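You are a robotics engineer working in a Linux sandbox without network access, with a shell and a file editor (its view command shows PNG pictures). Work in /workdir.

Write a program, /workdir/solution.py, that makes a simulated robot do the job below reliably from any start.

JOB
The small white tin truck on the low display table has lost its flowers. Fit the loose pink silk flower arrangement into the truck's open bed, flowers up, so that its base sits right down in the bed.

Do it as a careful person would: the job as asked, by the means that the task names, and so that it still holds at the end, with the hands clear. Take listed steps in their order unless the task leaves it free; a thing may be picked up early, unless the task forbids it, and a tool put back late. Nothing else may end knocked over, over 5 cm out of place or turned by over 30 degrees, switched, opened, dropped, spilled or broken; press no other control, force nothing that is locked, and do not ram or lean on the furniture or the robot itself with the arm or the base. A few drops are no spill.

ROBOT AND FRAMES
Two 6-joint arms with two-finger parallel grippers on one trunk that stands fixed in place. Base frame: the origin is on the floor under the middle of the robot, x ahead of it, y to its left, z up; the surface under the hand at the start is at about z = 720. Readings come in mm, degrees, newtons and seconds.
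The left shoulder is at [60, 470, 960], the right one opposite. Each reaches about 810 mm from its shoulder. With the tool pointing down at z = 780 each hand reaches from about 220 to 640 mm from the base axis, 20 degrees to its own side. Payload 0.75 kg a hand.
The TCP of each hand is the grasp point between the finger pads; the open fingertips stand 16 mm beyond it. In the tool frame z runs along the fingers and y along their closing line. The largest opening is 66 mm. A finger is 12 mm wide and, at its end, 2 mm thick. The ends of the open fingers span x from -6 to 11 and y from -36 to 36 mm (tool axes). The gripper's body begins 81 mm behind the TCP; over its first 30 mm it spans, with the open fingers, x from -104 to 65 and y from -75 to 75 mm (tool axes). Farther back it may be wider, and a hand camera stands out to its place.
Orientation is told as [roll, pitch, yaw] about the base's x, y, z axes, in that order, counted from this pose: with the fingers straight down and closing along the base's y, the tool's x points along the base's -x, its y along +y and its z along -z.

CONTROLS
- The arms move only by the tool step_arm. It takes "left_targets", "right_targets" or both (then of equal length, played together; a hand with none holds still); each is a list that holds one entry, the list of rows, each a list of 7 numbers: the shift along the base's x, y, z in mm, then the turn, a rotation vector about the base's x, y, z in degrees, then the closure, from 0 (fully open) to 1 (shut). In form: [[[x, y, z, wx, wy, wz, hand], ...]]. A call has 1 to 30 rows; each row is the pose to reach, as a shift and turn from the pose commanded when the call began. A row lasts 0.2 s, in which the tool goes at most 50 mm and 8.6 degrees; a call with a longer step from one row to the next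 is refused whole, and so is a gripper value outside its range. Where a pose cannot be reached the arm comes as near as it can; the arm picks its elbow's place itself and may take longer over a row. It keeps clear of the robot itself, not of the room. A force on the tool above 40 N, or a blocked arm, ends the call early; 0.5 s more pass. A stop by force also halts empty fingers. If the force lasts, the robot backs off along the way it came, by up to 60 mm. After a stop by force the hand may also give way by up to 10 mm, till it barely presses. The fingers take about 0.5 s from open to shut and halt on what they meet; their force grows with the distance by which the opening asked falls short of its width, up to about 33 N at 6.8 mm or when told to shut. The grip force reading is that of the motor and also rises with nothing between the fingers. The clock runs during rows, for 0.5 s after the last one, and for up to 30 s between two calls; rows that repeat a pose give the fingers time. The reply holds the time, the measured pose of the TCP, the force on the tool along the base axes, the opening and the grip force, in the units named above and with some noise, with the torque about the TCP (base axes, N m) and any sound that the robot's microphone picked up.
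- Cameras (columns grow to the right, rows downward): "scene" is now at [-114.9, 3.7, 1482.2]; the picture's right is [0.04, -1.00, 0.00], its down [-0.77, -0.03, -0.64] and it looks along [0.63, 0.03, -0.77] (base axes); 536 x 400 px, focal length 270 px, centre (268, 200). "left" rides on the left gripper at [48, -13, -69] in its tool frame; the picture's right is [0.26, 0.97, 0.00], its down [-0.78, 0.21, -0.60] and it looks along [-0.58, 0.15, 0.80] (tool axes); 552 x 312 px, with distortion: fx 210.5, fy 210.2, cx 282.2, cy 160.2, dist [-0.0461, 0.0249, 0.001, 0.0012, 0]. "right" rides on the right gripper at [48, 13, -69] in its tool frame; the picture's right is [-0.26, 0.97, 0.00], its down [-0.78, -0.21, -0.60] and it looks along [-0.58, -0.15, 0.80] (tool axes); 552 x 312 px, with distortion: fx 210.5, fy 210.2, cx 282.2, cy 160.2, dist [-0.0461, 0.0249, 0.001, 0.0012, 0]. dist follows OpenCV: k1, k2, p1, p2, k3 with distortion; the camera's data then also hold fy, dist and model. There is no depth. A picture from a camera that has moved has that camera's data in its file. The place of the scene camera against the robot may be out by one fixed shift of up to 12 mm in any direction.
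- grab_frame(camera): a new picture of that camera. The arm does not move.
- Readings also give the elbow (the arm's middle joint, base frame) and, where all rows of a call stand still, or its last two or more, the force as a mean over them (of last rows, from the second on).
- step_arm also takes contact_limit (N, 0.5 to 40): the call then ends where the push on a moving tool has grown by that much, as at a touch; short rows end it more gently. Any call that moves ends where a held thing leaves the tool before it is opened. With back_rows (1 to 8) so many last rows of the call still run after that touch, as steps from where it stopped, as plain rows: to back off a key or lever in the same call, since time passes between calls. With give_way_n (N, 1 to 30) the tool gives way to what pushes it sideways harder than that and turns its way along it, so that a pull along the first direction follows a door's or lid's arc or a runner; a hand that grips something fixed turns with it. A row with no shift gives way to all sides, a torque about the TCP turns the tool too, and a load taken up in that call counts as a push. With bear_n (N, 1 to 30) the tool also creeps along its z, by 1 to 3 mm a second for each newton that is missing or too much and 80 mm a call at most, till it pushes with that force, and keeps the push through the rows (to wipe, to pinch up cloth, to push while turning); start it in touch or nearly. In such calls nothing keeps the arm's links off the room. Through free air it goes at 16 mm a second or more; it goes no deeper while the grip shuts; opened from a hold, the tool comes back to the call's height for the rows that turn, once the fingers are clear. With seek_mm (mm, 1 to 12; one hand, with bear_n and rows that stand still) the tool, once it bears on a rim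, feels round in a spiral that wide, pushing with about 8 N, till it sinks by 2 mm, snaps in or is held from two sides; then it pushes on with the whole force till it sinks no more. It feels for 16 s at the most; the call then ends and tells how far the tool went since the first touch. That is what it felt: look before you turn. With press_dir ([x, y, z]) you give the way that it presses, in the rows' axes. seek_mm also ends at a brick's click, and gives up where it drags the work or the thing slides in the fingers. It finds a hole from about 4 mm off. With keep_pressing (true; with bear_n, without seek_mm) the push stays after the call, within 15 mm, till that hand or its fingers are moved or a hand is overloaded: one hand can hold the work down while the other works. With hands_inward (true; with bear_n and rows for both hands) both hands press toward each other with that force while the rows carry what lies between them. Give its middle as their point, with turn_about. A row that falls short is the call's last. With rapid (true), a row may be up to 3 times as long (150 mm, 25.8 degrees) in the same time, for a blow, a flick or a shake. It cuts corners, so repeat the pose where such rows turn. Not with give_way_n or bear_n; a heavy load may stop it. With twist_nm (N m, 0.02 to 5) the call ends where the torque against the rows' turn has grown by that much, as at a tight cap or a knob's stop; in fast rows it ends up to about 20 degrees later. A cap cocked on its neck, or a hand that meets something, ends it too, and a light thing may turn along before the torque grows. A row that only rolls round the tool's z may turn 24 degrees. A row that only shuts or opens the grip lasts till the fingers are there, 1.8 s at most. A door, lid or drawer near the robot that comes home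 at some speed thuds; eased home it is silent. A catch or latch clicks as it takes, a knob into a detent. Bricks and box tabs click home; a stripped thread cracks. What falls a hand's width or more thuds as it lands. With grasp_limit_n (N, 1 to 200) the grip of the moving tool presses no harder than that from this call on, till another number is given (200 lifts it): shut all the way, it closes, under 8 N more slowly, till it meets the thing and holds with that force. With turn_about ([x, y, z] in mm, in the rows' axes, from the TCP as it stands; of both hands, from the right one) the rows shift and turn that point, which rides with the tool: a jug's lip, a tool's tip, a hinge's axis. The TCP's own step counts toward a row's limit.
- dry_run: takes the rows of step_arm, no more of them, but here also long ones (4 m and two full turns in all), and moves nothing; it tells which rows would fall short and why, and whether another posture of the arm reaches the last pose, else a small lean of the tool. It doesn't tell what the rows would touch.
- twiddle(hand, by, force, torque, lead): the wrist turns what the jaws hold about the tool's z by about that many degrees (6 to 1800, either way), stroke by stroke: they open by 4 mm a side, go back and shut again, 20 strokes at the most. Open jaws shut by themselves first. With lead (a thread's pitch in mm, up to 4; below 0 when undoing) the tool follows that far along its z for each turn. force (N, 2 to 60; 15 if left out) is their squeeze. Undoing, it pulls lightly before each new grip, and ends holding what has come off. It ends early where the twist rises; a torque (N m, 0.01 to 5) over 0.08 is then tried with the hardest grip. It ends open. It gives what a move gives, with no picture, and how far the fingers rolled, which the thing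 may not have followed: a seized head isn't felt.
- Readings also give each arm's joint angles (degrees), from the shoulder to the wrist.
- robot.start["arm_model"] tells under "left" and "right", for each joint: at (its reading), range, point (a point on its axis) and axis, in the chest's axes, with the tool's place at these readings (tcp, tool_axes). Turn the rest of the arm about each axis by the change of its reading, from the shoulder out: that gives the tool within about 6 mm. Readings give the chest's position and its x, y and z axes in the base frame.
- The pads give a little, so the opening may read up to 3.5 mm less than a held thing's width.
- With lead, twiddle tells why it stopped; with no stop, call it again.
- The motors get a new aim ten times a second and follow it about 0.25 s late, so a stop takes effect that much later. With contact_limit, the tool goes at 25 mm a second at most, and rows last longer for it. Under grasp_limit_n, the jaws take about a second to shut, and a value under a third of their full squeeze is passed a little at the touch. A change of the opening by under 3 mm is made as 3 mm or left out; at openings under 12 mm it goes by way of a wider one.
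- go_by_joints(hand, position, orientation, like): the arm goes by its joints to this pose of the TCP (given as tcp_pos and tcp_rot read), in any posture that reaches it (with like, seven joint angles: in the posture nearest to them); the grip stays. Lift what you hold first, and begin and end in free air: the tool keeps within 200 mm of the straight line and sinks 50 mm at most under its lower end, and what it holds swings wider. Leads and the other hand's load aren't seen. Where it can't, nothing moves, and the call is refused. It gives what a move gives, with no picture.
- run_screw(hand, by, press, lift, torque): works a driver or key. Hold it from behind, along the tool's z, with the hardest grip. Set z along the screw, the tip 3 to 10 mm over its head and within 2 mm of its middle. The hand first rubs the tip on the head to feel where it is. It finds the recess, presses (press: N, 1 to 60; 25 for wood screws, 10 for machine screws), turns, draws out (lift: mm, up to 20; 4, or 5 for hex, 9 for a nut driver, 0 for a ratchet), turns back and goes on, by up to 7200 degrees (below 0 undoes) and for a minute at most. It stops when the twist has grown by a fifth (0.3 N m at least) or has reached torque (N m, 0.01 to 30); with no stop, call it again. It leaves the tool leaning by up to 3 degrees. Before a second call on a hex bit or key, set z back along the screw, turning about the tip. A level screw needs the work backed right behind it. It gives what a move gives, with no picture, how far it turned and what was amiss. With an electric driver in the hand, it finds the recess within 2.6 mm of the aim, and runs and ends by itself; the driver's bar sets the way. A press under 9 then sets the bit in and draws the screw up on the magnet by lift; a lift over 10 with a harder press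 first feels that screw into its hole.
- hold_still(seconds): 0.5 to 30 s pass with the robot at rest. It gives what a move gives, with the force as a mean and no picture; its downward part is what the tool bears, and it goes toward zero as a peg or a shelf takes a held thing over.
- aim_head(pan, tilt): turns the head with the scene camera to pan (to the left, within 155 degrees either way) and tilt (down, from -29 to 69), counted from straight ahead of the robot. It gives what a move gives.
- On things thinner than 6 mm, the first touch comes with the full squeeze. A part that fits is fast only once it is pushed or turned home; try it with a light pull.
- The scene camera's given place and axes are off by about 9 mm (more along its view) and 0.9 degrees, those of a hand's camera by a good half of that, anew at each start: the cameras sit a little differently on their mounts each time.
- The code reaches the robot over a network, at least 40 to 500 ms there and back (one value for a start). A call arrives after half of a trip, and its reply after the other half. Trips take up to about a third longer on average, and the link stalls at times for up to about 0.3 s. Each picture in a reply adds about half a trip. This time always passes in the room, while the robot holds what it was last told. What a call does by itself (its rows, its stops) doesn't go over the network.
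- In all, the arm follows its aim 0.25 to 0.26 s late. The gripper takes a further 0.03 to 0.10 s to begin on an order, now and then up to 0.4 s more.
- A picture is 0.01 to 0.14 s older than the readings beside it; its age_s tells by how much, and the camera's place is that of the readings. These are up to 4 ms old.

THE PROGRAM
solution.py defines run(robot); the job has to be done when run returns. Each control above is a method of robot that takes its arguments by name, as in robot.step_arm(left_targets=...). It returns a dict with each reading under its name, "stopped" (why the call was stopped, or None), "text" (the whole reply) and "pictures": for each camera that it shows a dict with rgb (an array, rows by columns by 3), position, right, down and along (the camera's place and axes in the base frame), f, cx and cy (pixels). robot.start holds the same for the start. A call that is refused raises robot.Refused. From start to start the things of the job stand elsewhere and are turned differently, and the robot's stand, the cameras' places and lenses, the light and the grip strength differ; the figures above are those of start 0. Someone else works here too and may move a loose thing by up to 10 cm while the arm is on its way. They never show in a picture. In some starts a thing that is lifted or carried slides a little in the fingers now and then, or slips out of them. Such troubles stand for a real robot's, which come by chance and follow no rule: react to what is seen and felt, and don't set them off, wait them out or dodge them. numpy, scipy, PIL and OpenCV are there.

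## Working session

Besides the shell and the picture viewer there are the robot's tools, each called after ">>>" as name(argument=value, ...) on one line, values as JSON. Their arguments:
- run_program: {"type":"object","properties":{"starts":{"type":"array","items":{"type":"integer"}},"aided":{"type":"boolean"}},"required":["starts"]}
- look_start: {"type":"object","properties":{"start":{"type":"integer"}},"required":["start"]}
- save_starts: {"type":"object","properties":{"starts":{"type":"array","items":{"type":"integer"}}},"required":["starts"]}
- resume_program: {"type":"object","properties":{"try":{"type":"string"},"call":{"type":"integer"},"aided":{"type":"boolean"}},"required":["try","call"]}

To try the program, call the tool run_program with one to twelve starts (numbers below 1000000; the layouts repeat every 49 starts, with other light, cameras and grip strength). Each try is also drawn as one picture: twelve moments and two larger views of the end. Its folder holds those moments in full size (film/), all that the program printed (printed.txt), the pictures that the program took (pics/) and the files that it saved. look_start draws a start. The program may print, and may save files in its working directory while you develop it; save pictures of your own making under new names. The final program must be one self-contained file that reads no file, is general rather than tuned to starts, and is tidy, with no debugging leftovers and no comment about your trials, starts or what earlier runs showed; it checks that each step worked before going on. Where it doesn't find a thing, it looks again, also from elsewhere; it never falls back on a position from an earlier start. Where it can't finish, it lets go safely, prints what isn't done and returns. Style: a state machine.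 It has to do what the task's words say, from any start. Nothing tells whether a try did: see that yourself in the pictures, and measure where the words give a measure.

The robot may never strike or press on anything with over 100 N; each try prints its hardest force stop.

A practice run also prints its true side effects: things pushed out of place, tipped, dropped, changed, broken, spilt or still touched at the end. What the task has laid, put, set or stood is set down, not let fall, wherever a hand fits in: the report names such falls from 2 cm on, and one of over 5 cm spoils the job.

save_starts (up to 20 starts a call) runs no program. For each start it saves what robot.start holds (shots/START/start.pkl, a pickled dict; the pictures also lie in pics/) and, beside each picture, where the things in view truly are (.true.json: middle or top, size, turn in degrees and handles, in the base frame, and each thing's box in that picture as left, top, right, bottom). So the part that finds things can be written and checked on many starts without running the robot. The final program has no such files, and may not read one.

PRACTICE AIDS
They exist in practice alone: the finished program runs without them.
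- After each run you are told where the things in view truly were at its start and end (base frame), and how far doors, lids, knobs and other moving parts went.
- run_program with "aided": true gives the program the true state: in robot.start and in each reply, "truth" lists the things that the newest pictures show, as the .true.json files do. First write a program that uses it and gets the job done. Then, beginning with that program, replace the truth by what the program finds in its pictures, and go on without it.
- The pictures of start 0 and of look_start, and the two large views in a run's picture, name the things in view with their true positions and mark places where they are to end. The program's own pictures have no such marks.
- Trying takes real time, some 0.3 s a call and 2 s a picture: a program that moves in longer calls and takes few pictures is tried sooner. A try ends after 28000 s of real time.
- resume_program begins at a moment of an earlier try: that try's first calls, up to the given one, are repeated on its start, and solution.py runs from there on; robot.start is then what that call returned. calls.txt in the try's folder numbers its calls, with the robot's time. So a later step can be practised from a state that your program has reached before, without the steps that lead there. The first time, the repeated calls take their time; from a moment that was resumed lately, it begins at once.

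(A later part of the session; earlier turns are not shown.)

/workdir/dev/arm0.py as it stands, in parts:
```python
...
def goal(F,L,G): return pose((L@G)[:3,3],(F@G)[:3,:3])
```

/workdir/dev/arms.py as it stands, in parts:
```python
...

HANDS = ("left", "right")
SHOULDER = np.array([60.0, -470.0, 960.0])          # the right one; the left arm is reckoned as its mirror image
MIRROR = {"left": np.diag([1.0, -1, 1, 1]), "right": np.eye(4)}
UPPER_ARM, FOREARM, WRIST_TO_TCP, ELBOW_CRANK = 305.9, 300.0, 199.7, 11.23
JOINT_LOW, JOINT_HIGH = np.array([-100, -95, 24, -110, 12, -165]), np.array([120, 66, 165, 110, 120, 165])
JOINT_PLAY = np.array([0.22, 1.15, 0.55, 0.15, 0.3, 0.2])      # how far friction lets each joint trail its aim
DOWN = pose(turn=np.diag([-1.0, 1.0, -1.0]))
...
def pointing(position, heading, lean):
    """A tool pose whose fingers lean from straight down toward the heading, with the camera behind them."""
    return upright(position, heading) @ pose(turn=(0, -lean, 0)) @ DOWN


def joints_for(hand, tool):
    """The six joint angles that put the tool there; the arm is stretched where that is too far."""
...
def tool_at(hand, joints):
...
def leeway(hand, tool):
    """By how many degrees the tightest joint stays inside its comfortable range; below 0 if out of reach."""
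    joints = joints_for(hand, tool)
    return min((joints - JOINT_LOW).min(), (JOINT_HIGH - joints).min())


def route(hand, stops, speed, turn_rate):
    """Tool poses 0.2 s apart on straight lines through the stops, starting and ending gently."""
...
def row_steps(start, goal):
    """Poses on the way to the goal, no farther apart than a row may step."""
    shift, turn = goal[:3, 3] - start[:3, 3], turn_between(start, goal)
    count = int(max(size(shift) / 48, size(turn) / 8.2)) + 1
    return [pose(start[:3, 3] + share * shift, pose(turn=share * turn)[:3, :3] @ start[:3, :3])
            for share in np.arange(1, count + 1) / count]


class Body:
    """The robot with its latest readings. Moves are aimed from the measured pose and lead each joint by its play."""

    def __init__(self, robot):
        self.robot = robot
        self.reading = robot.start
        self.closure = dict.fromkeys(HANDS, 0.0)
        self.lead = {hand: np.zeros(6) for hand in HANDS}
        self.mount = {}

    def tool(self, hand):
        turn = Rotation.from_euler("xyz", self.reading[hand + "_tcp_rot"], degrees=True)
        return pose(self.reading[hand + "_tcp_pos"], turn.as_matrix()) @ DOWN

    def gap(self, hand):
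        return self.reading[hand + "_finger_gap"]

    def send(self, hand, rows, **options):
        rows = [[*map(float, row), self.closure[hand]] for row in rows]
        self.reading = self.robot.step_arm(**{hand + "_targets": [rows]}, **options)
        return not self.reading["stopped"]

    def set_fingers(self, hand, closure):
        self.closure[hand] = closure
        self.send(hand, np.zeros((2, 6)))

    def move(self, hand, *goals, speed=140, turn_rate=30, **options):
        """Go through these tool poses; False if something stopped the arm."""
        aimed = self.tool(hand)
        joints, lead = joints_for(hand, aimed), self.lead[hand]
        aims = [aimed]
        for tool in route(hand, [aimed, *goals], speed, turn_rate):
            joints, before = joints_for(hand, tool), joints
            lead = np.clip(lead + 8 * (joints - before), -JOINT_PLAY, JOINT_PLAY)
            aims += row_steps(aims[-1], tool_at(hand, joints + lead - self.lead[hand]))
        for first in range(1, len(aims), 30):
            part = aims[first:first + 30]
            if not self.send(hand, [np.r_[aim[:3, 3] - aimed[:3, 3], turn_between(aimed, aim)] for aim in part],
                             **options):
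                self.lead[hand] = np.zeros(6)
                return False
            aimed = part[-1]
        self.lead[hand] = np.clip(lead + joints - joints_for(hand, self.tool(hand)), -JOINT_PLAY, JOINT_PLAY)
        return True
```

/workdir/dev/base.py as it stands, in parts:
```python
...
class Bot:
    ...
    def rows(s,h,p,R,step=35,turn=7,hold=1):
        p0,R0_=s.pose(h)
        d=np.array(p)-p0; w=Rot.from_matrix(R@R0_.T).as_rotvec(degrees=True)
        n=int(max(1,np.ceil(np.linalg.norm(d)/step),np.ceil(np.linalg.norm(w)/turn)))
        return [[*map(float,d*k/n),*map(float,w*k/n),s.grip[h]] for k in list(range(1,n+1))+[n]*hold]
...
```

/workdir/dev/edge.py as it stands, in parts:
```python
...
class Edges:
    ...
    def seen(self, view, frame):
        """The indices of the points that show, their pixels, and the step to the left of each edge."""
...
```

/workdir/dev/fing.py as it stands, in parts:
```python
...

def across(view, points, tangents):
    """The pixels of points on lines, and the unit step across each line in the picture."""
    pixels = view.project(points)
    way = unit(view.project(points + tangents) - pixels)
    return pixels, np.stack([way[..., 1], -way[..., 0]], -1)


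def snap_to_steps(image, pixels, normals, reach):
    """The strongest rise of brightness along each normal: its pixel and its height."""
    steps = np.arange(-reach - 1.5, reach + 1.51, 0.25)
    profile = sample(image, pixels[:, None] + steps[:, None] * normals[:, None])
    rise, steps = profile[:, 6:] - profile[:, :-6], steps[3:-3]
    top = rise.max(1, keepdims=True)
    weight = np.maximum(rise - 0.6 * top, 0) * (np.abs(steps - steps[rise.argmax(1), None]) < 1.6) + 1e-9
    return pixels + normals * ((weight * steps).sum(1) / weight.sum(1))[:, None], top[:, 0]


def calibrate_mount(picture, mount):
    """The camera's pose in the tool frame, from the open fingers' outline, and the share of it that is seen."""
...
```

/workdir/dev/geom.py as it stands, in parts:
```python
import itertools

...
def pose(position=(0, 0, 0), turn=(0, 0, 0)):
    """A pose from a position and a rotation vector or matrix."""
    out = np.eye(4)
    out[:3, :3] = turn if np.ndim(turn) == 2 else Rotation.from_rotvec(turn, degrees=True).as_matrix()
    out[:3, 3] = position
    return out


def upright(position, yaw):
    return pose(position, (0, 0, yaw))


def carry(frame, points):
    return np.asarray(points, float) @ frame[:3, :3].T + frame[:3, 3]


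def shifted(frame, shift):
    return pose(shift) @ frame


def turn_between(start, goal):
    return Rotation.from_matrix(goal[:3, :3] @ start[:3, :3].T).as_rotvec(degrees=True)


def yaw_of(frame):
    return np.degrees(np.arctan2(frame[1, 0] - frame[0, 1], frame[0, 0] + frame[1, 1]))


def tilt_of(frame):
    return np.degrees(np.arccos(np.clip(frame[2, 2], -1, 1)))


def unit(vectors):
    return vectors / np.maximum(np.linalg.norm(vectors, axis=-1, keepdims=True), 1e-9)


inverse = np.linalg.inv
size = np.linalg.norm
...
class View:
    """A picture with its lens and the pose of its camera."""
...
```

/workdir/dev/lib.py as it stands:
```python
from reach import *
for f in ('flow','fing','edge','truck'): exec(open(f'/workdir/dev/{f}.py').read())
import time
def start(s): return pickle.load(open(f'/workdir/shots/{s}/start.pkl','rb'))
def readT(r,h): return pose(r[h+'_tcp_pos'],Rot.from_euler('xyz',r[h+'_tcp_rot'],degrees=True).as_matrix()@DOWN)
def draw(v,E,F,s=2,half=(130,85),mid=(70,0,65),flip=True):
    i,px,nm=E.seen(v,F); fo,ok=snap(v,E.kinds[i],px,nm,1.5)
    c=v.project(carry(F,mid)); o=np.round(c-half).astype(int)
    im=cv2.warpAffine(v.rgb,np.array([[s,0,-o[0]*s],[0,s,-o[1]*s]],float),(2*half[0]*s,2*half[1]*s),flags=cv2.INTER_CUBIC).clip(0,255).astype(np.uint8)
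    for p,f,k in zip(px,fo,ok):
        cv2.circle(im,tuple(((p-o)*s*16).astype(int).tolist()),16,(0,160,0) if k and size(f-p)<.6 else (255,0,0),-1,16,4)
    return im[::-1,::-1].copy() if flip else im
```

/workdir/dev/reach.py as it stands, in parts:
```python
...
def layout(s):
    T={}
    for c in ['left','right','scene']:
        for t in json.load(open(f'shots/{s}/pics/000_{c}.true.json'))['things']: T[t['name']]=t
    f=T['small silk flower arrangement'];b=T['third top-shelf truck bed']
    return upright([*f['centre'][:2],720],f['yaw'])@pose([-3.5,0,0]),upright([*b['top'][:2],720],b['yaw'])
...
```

```bash
cd /workdir; python3 - <<'E'
s=open('dev/arms.py').read()
s=s[:s.index('class Body:')]
s+='''class Body:
    """The robot with its latest readings.

    The hands truly stand some degrees off their readings, so tool poses here include what the pictures have shown
    of that bias. Moves are aimed from the measured pose and lead each joint by its play."""

    def __init__(self, robot):
        self.robot = robot
        self.reading = robot.start
        self.closure = dict.fromkeys(HANDS, OPEN)
        self.lead = {hand: np.zeros(6) for hand in HANDS}
        self.bias = {hand: np.eye(3) for hand in HANDS}
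        self.mount, self.mount_trust = {}, {}
        for hand in HANDS:
            picture = robot.start["pictures"][hand]
            self.mount[hand], self.mount_trust[hand] = inverse(self.tool(hand)) @ View(picture).frame, 0.5
            self.check_mount(hand, picture)

    def check_mount(self, hand, picture):
        if self.mount_trust[hand] < 0.9 and self.closure[hand] == OPEN:
            mount, trust = calibrate_mount(picture, self.mount[hand])
            if trust > self.mount_trust[hand]:
                self.mount[hand], self.mount_trust[hand] = mount, trust

    def tool_read(self, hand):
        turn = Rotation.from_euler("xyz", self.reading[hand + "_tcp_rot"], degrees=True)
        return pose(self.reading[hand + "_tcp_pos"], turn.as_matrix()) @ DOWN

    def tool(self, hand):
        return turned(self.tool_read(hand), self.bias[hand])

    def gap(self, hand):
        return self.reading[hand + "_finger_gap"]

    def reaches(self, hand, *tools, spare=2):
        return all(leeway(hand, turned(tool, self.bias[hand].T)) >= spare for tool in tools)

    def look(self, camera):
        picture = self.robot.grab_frame(camera=camera)["pictures"][camera]
        if camera not in HANDS:
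            return View(picture)
        self.check_mount(camera, picture)
        return View(picture, self.tool(camera) @ self.mount[camera])

    def learn_bias(self, hand, seen, yaw=None):
        """Take up the bias shown by a thing that stands level (at that yaw); gives the thing's corrected pose."""
        turn = upright(np.zeros(3), yaw_of(seen) if yaw is None else yaw)[:3, :3] @ seen[:3, :3].T
        self.bias[hand] = turn @ self.bias[hand]
        tcp = self.tool(hand)[:3, 3]
        return pose(tcp, turn) @ shifted(seen, -tcp)

    def send(self, rows, **options):
        targets = {hand + "_targets": [[[*map(float, row), self.closure[hand]] for row in rows[hand]]] for hand in rows}
        self.reading = self.robot.step_arm(**targets, **options)
        return not self.reading["stopped"]

    def set_fingers(self, hand, closure):
        self.closure[hand] = closure
        self.send({hand: np.zeros((2, 6))})

    def aims_through(self, hand, goals, speed, turn_rate):
        """The poses to aim at row by row, from the present one on, and the joint angles aimed at in the end."""
        aims = [self.tool_read(hand)]
        joints, lead = joints_for(hand, aims[0]), self.lead[hand]
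        for tool in route(hand, aims + [turned(goal, self.bias[hand].T) for goal in goals], speed, turn_rate):
            joints, before = joints_for(hand, tool), joints
            lead = np.clip(lead + 8 * (joints - before), -JOINT_PLAY, JOINT_PLAY)
            aims += row_steps(aims[-1], tool_at(hand, joints + lead - self.lead[hand]))
        return aims, joints + lead

    def move(self, paths, speed=160, turn_rate=36, **options):
        """Take each of these hands through its list of tool poses; False if something stopped the arms."""
        plans = {hand: self.aims_through(hand, goals, speed, turn_rate) for hand, goals in paths.items()}
        count = max(len(aims) for aims, _ in plans.values())
        for first in range(0, count - 1, 30):
            parts = {hand: (aims + aims[-1:] * count)[first:min(first + 31, count)] for hand, (aims, _) in plans.items()}
            if not self.send({hand: [step_between(part[0], aim) for aim in part[1:]] for hand, part in parts.items()},
                             **options):
                self.lead.update({hand: np.zeros(6) for hand in paths})
                return False
        for hand, (_, aimed) in plans.items():
            self.lead[hand] = np.clip(aimed - joints_for(hand, self.tool_read(hand)), -JOINT_PLAY, JOINT_PLAY)
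        return True

    def settle(self, hand, goal, **options):
        """Go slowly to this pose, and once more if the hand came to rest beside it."""
        for _ in range(2):
            if not self.move({hand: [goal]}, speed=40, turn_rate=12, **options):
                return False
            if size(step_between(self.tool(hand), goal)) < 1.5:
                break
        return True
'''
s=s.replace('''    shift, turn = goal[:3, 3] - start[:3, 3], turn_between(start, goal)
''','''    shift, turn = np.split(step_between(start, goal), 2)
''')
s=s.replace('''HANDS = ("left", "right")
''','''HANDS = ("left", "right")
OTHER = dict(zip(HANDS, HANDS[::-1]))
OPEN, AJAR, SHUT = 0.0, 0.55, 1.0
''')
open('dev/arms.py','w').write(s)
g=open('dev/geom.py').read()
g=g.replace('''def turn_between(start, goal):
    return Rotation.from_matrix(goal[:3, :3] @ start[:3, :3].T).as_rotvec(degrees=True)
''','''def turned(frame, turn):
    """The pose turned about its own origin by a rotation matrix in the base's axes."""
    return pose(frame[:3, 3], turn @ frame[:3, :3])


def step_between(start, goal):
    """The shift and the rotation vector from one pose to another, as six numbers."""
    turn = Rotation.from_matrix(goal[:3, :3] @ start[:3, :3].T)
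    return np.r_[goal[:3, 3] - start[:3, 3], turn.as_rotvec(degrees=True)]


def wrapped(angle):
    return (angle + 180) % 360 - 180
''')
open('dev/geom.py','w').write(g)
f=open('dev/fing.py').read()
a=f.index('def across('); b=f.index('def snap_to_steps')
open('dev/fing.py','w').write(f[:a]+f[b:])
E
cat > dev/plan.py <<'E'


# ---------------------------------------------------------------- planning

TABLE = 720.0
PLATFORM_EDGE = 180.0               # the robot's own platform reaches this far over the table
# The arrangement is held by its upright fern, the only part that is both narrow and firm: (heading, lean) of the hand.
FERN = np.array([-40.0, 2.5, 115.0])
GRIPS = [(-21, 10), (-21, 0), (159, 0), (-21, 20), (159, -10), (159, 10), (-21, -10), (159, -20),
         (-21, 27), (159, -27), (-21, 34)]
EASY_LEAN = 20                      # plans for later keep the steeper leans in reserve
FOOTPRINT = np.array([(x, side * y, 0) for side in (1, -1) for x, y in
                      [(-87, 10), (-82, 35), (-70, 60), (-45, 68), (-20, 72), (15, 68), (45, 62), (70, 60), (93, 52)]])
# Poses of the arrangement in the truck's frame.
ARRIVAL = pose([-25, 0, BED_RIM + 28])
HOVER = pose([1, 0, BED_RIM + 10])
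SEATED = pose([1, 0, BED_FLOOR])
SKIM = 16.0                         # how high it is carried while it is moved about on the table

Plan = namedtuple("Plan", "hand grip path into_bed")


def grip_pose(heading, lean):
    """The tool's pose in the arrangement's frame, with the middle of the fingertips at the foot of the fern."""
    return pointing(FERN, heading, lean) @ pose([-5, 0, -12])


def raised(frame, height):
    return shifted(frame, [0, 0, height])


def bearing(hand, place):
    """The heading from that arm's shoulder to the place."""
    x, y = (place - carry(MIRROR[hand], SHOULDER))[:2]
    return np.degrees(np.arctan2(y, x))


def parking(hand):
    place = carry(MIRROR[hand], [300, -350, 1060])
    return pointing(place, bearing(hand, place), 0)


def vantages(body, hand, target, headings, leans, distances):
    """Tool poses within reach that show the target in the open part of the picture, ahead of the fingertips."""
    sight = body.mount[hand][:3, :3] @ unit(np.array([0, -0.35, 1]))
    for distance, lean, heading in itertools.product(distances, leans, headings):
        tool = pointing(target, heading, lean) @ pose(-distance * sight - body.mount[hand][:3, 3])
        if body.reaches(hand, tool, spare=6):
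            yield tool


def hands_apart(tool, other):
    return size(carry(tool, [0, 0, -110]) - carry(other, [0, 0, -110]))


def clearance(flowers, truck):
    """How far the arrangement's outline stays from the truck and the platform."""
    points = carry(flowers, FOOTPRINT)
    beyond = np.abs(carry(inverse(truck), points)[:, :2] - [88, 0]) - [150, 64]
    return min(size(np.maximum(beyond, 0), axis=1).min(), points[:, 0].min() - PLATFORM_EDGE)


def way_to_bed(flowers, truck):
    """The arrangement's poses on the way up and over the bed, coming from behind the cab."""
    start = inverse(truck) @ flowers
    x, y = start[:2, 3]
    height = ARRIVAL[2, 3] - (start[2, 3] if start[2, 3] > BED_FLOOR / 2 else 0)
    beside = upright([min(x, -35), np.clip(y, -110, 110), start[2, 3] + height], yaw_of(start) / 2)
    arrival = raised(ARRIVAL, start[2, 3] + height - ARRIVAL[2, 3])
    return [raised(flowers, height - 15), truck @ beside, truck @ arrival]


def plan_placing(body, hand, flowers, truck, steepest):
    """A plan for that hand to take the arrangement straight into the bed, if that is a short way that it can go."""
    start = inverse(truck) @ flowers
    if abs(yaw_of(start)) > 50 or start[0, 3] > 60 or size(start[:2, 3]) > 290:
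        return None
    path = way_to_bed(flowers, truck)
    stops = [flowers, raised(flowers, 55), *path, truck @ HOVER, truck @ SEATED]
    for heading, lean in GRIPS:
        grip = grip_pose(heading, lean)
        if abs(lean) <= steepest and body.reaches(hand, *(stop @ grip for stop in stops)):
            return Plan(hand, grip, path, True)
    return None


def staging_spots(body, flowers, truck):
    """Poses on the table near the truck from which a hand can take the arrangement into the bed; best first."""
    spots = []
    for x, y, yaw in itertools.product(range(-220, 61, 20), range(-220, 221, 20), range(-30, 31, 15)):
        spot = truck @ upright([x, y, 0], yaw)
        spot[2, 3] = flowers[2, 3]
        if clearance(spot, truck) >= 35:
            cost = size([x, y]) + abs(yaw) + 0.2 * size(spot[:3, 3] - flowers[:3, 3]) - min(clearance(spot, truck), 55) * 2
            spots.append((cost, spot))
    spots.sort(key=lambda entry: entry[0])
    return (spot for _, spot in spots if any(plan_placing(body, hand, spot, truck, EASY_LEAN) for hand in HANDS))


def skimming_ways(flowers, spot, truck):
    """Paths just over the table from the arrangement's pose to the spot that keep clear of the truck."""
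    turn = wrapped(yaw_of(spot) - yaw_of(flowers))
    least = min(25, clearance(flowers, truck) - 4)
    away = unit((flowers[:3, 3] - carry(truck, TRUCK_MIDDLE)) * [1, 1, 0])
    for detour, angle in itertools.product((0, 30, 60), (turn, turn - 360 * np.sign(turn))):
        shares = np.linspace(0, 1, max(6, int(abs(angle) / 20) + 2))
        path = [upright(flowers[:3, 3] + share * (spot - flowers)[:3, 3] + detour * np.sin(np.pi * share) * away,
                        yaw_of(flowers) + share * angle) for share in shares]
        if abs(angle) < 240 and min(clearance(stop, truck) for stop in path) >= least:
            yield path


def plan_staging(body, flowers, truck, hands):
    """A plan to move the arrangement along the table to a staging spot."""
    picks = [(hand, grip) for hand in hands for grip in itertools.starmap(grip_pose, GRIPS)
             if body.reaches(hand, flowers @ grip, raised(flowers, 55) @ grip)]
    for spot in itertools.islice(staging_spots(body, flowers, truck), 60 if picks else 0):
        for path, (hand, grip) in itertools.product(skimming_ways(flowers, spot, truck), picks):
            if body.reaches(hand, *(raised(stop, SKIM) @ grip for stop in path[::-1]), raised(spot, 55) @ grip):
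                return Plan(hand, grip, path, False)
    return None
E
sed -i 's/^import itertools$/import itertools\nfrom collections import namedtuple/' dev/geom.py
sed -i "s/for f in ('flow','fing','edge','truck')/for f in ('flow','edge','fing','truck','arms','plan')/; s/,degrees=True).as_matrix()@DOWN)/,degrees=True).as_matrix())@DOWN/" dev/lib.py
cat > /tmp/p.py <<'E'
import sys; sys.path.insert(0,'dev')
from lib import *
class R: start=start(0)
body=Body(R)
rng=np.random.default_rng(0)
def gl(g): return (round(yaw_of(g@inverse(DOWN))), round(tilt_of(g@inverse(DOWN))))
for s in range(49):
    F,B=layout(s); out=[]
    for k in range(3):
        G=F
        while k:
            a=rng.uniform(0,6.28); G=shifted(F,80*np.array([np.cos(a),np.sin(a),0]))
            if clearance(G,B)>5 and carry(inverse(B),G[:3,3])[1]>-310: break
        t=time.time()
        p=plan_placing(body,'left',G,B,20) or plan_placing(body,'right',G,B,20) or plan_staging(body,G,B,('right','left'))
        if p is None: out.append(f'NONE {G[:2,3].round()} {yaw_of(G):.0f} c{clearance(G,B):.0f}'); continue
        e=inverse(B)@p.path[-1]
        out.append(f"{p.hand[0]}{'!' if p.into_bed else ''} {gl(p.grip)} {e[:2,3].round().astype(int)} {yaw_of(e):.0f} {time.time()-t:.0f}s")
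    print(s,B[:2,3].astype(int),' | '.join(out))
E
python3 /tmp/p.py
```

```text
0 [467  50] r (159, 0) [-120 -180] -15 1s | r (159, 0) [-120 -180] -30 2s | r (159, 0) [-140 -160] -15 1s
1 [417  50] r (-21, 10) [ -80 -180] -15 1s | r (-21, 10) [ -80 -180] -15 2s | r (-21, 10) [ -80 -180] -15 1s
2 [517 100] r (-21, 10) [-100 -180] 0 0s | r (-21, 10) [-100 -180] 0 0s | r (-21, 10) [-100 -180] 0 0s
3 [467  50] r (159, 0) [-120 -180] -15 1s | r (159, 0) [-120 -180] -15 1s | r (159, 0) [-120 -180] -15 1s
4 [467  50] r (-21, 10) [-120 -180] -15 2s | r (-21, 10) [-120 -180] -15 3s | r (-21, 10) [-120 -180] -15 2s
5 [467 100] r (159, 0) [ -60 -180] 0 0s | r (-21, 0) [ -60 -180] 0 1s | r (159, 0) [-100 -180] 0 0s
6 [517  50] r (-21, 10) [-140 -160] -15 3s | r (-21, 10) [-140 -160] -15 2s | NONE [ 583. -139.] -66 c36
7 [517   0] r (-21, 10) [-200  -40] 0 3s | r (-21, 10) [-200  -40] 0 3s | r (-21, 10) [-200  -40] 0 2s
8 [417  50] r (-21, 0) [ -80 -180] -15 1s | r (-21, 0) [ -80 -180] -15 1s | r (159, 0) [-100 -180] -15 1s
9 [517  50] r (-21, 10) [-140 -160] -15 2s | r (-21, 10) [-140 -160] -15 3s | r (-21, 10) [-140 -160] -15 3s
10 [467   0] r (159, 0) [-140 -140] -30 2s | r (159, 0) [-140 -140] -30 4s | r (159, 0) [-140 -140] -30 4s
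11 [467 100] r (-21, 10) [-100 -180] 0 0s | r (-21, 10) [-100 -180] 0 0s | r (-21, 10) [-100 -180] 0 0s
12 [467 100] r (-21, 10) [ -60 -180] 0 0s | r (-21, 10) [-100 -180] 0 0s | r (-21, 10) [-100 -180] 0 0s
13 [467  50] r (159, 0) [-120 -180] -15 1s | r (-21, 10) [-120 -180] -15 1s | r (159, 0) [-140 -160] -15 1s
14 [467   0] r (159, 0) [-140 -140] -30 4s | r (159, 0) [-140 -140] -30 4s | r (159, 0) [-140 -140] -30 4s
15 [417  50] r (159, 0) [ -80 -180] -15 2s | r (159, 0) [ -80 -180] -15 2s | r (159, 0) [ -80 -180] -15 2s
16 [467 100] r (-21, 10) [-100 -180] -0 0s | l! (-21, 10) [-25   0] 0 0s | r (-21, 10) [ -60 -180] -0 0s
17 [517   0] r (-21, 10) [-200  -40] 0 4s | r (-21, 10) [-200  -40] 0 3s | r (-21, 10) [-200  -40] 0 2s
18 [417  50] r (-21, 10) [ -80 -180] -15 1s | r (159, 0) [-100 -180] -15 1s | r (-21, 10) [ -80 -180] -15 2s
19 [517 100] r (159, 0) [-100 -180] 0 0s | r (159, 10) [-100 -180] 0 1s | r (159, 0) [-100 -180] 0 0s
20 [467 100] r (-21, 10) [-100 -180] 0 0s | r (-21, 10) [-100 -180] 0 0s | r (-21, 10) [ -60 -180] 0 0s
21 [467  50] r (-21, 10) [-120 -180] -15 3s | r (-21, 10) [-120 -180] -15 2s | r (-21, 10) [-120 -180] -15 2s
22 [467  50] r (-21, 10) [-120 -180] -15 2s | r (-21, 10) [-120 -180] -15 3s | l! (-21, 10) [-25   0] 0 0s
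23 [467 100] r (-21, 10) [-100 -180] 0 0s | r (-21, 10) [-100 -180] 0 0s | r (-21, 10) [ -60 -180] 0 0s
24 [517  50] r (-21, 10) [-140 -160] -15 2s | r (-21, 10) [-140 -160] -15 1s | r (-21, 10) [-140 -160] -15 3s
25 [417  50] r (-21, 10) [ -80 -180] -15 2s | r (-21, 10) [-100 -180] -15 1s | l! (-21, 20) [-25   0] 0 0s
26 [467   0] r (159, 0) [-140 -140] -30 4s | r (159, 0) [-140 -140] -30 4s | r (-21, 10) [-140 -140] -30 4s
27 [467 100] r (-21, 10) [-100 -180] 0 0s | r (-21, 10) [ -60 -180] 0 0s | r (-21, 10) [ -60 -180] 0 0s
28 [417  50] r (159, 0) [ -80 -180] -15 1s | r (159, 0) [ -80 -180] -15 2s | r (159, 0) [ -80 -180] -15 2s
29 [467 100] r (-21, 10) [-100 -180] 0 0s | r (-21, 10) [ -60 -180] 0 0s | r (-21, 10) [ -60 -180] 0 0s
30 [467  50] r (-21, 10) [-120 -180] -15 3s | r (-21, 10) [-120 -180] -15 3s | r (-21, 0) [-120 -180] -15 2s
31 [467  50] r (-21, 10) [-120 -180] -15 2s | r (-21, 10) [-120 -180] -15 2s | r (-21, 10) [-120 -180] -15 3s
32 [517 100] r (-21, 10) [-100 -180] 0 0s | r (-21, 10) [-100 -180] 0 1s | r (-21, 10) [-100 -180] 0 1s
33 [467  50] r (-21, 10) [-120 -180] -15 1s | r (-21, 10) [-120 -180] -15 1s | r (-21, 10) [-120 -180] -15 1s
34 [467   0] r (-21, 10) [-140 -140] -30 4s | r (-21, 10) [-140 -140] -30 3s | r (-21, 10) [-140 -140] -30 4s
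35 [417   0] r! (-21, 10) [-25   0] 0 0s | r (-21, 10) [ -40 -200] 0 0s | r! (-21, 10) [-25   0] 0 0s
36 [467  50] r (-21, 10) [-120 -180] -15 2s | r (-21, 10) [-120 -180] -15 2s | r (-21, 10) [-120 -180] -15 3s
37 [467  50] r (-21, 10) [-120 -180] -15 2s | r (-21, 10) [-120 -180] -15 2s | r (-21, 10) [-120 -180] -15 1s
38 [467  50] r (-21, 10) [-120 -180] -15 2s | r (-21, 10) [-120 -180] -15 3s | r (-21, 10) [-120 -180] -15 2s
39 [467  50] r (-21, 10) [-120 -180] -15 2s | r (-21, 10) [-120 -180] -15 3s | r (-21, 10) [-120 -180] -15 1s
40 [517  50] r (159, 0) [-140 -160] -15 1s | r (-21, 10) [-140 -160] -15 2s | r (159, 0) [-140 -160] -15 1s
41 [467  50] r (-21, 10) [-120 -180] -15 1s | r (-21, 10) [-120 -180] -15 2s | r (-21, 10) [-120 -180] -15 1s
42 [467  50] r (159, 0) [-120 -180] -15 1s | r (159, 0) [-120 -180] -15 1s | r (159, 10) [-120 -180] -15 2s
43 [517  50] r (-21, 10) [-140 -160] -15 2s | r (-21, 10) [-140 -160] -15 2s | r (-21, 10) [-140 -160] -15 4s
44 [467   0] r (159, 0) [-140 -140] -30 3s | r (159, 0) [-140 -140] -30 2s | r (159, 0) [-140 -140] -30 2s
45 [467  50] r (159, 0) [-120 -180] -15 1s | r (159, 0) [-120 -180] -15 1s | r (159, 0) [-120 -180] -15 1s
46 [517 100] r (-21, 10) [-100 -180] -0 1s | r (-21, 10) [-100 -180] -0 1s | r (-21, 10) [-100 -180] -0 0s
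47 [260 401] l! (-21, 10) [-25   0] 0 0s | l (-21, 10) [ -60 -180] 0 0s | l! (-21, 10) [-25   0] 0 0s
48 [517  50] r (-21, 10) [-140 -160] -15 2s | r (-21, 10) [-140 -160] -15 1s | r (-21, 10) [-140 -160] -15 2s
```

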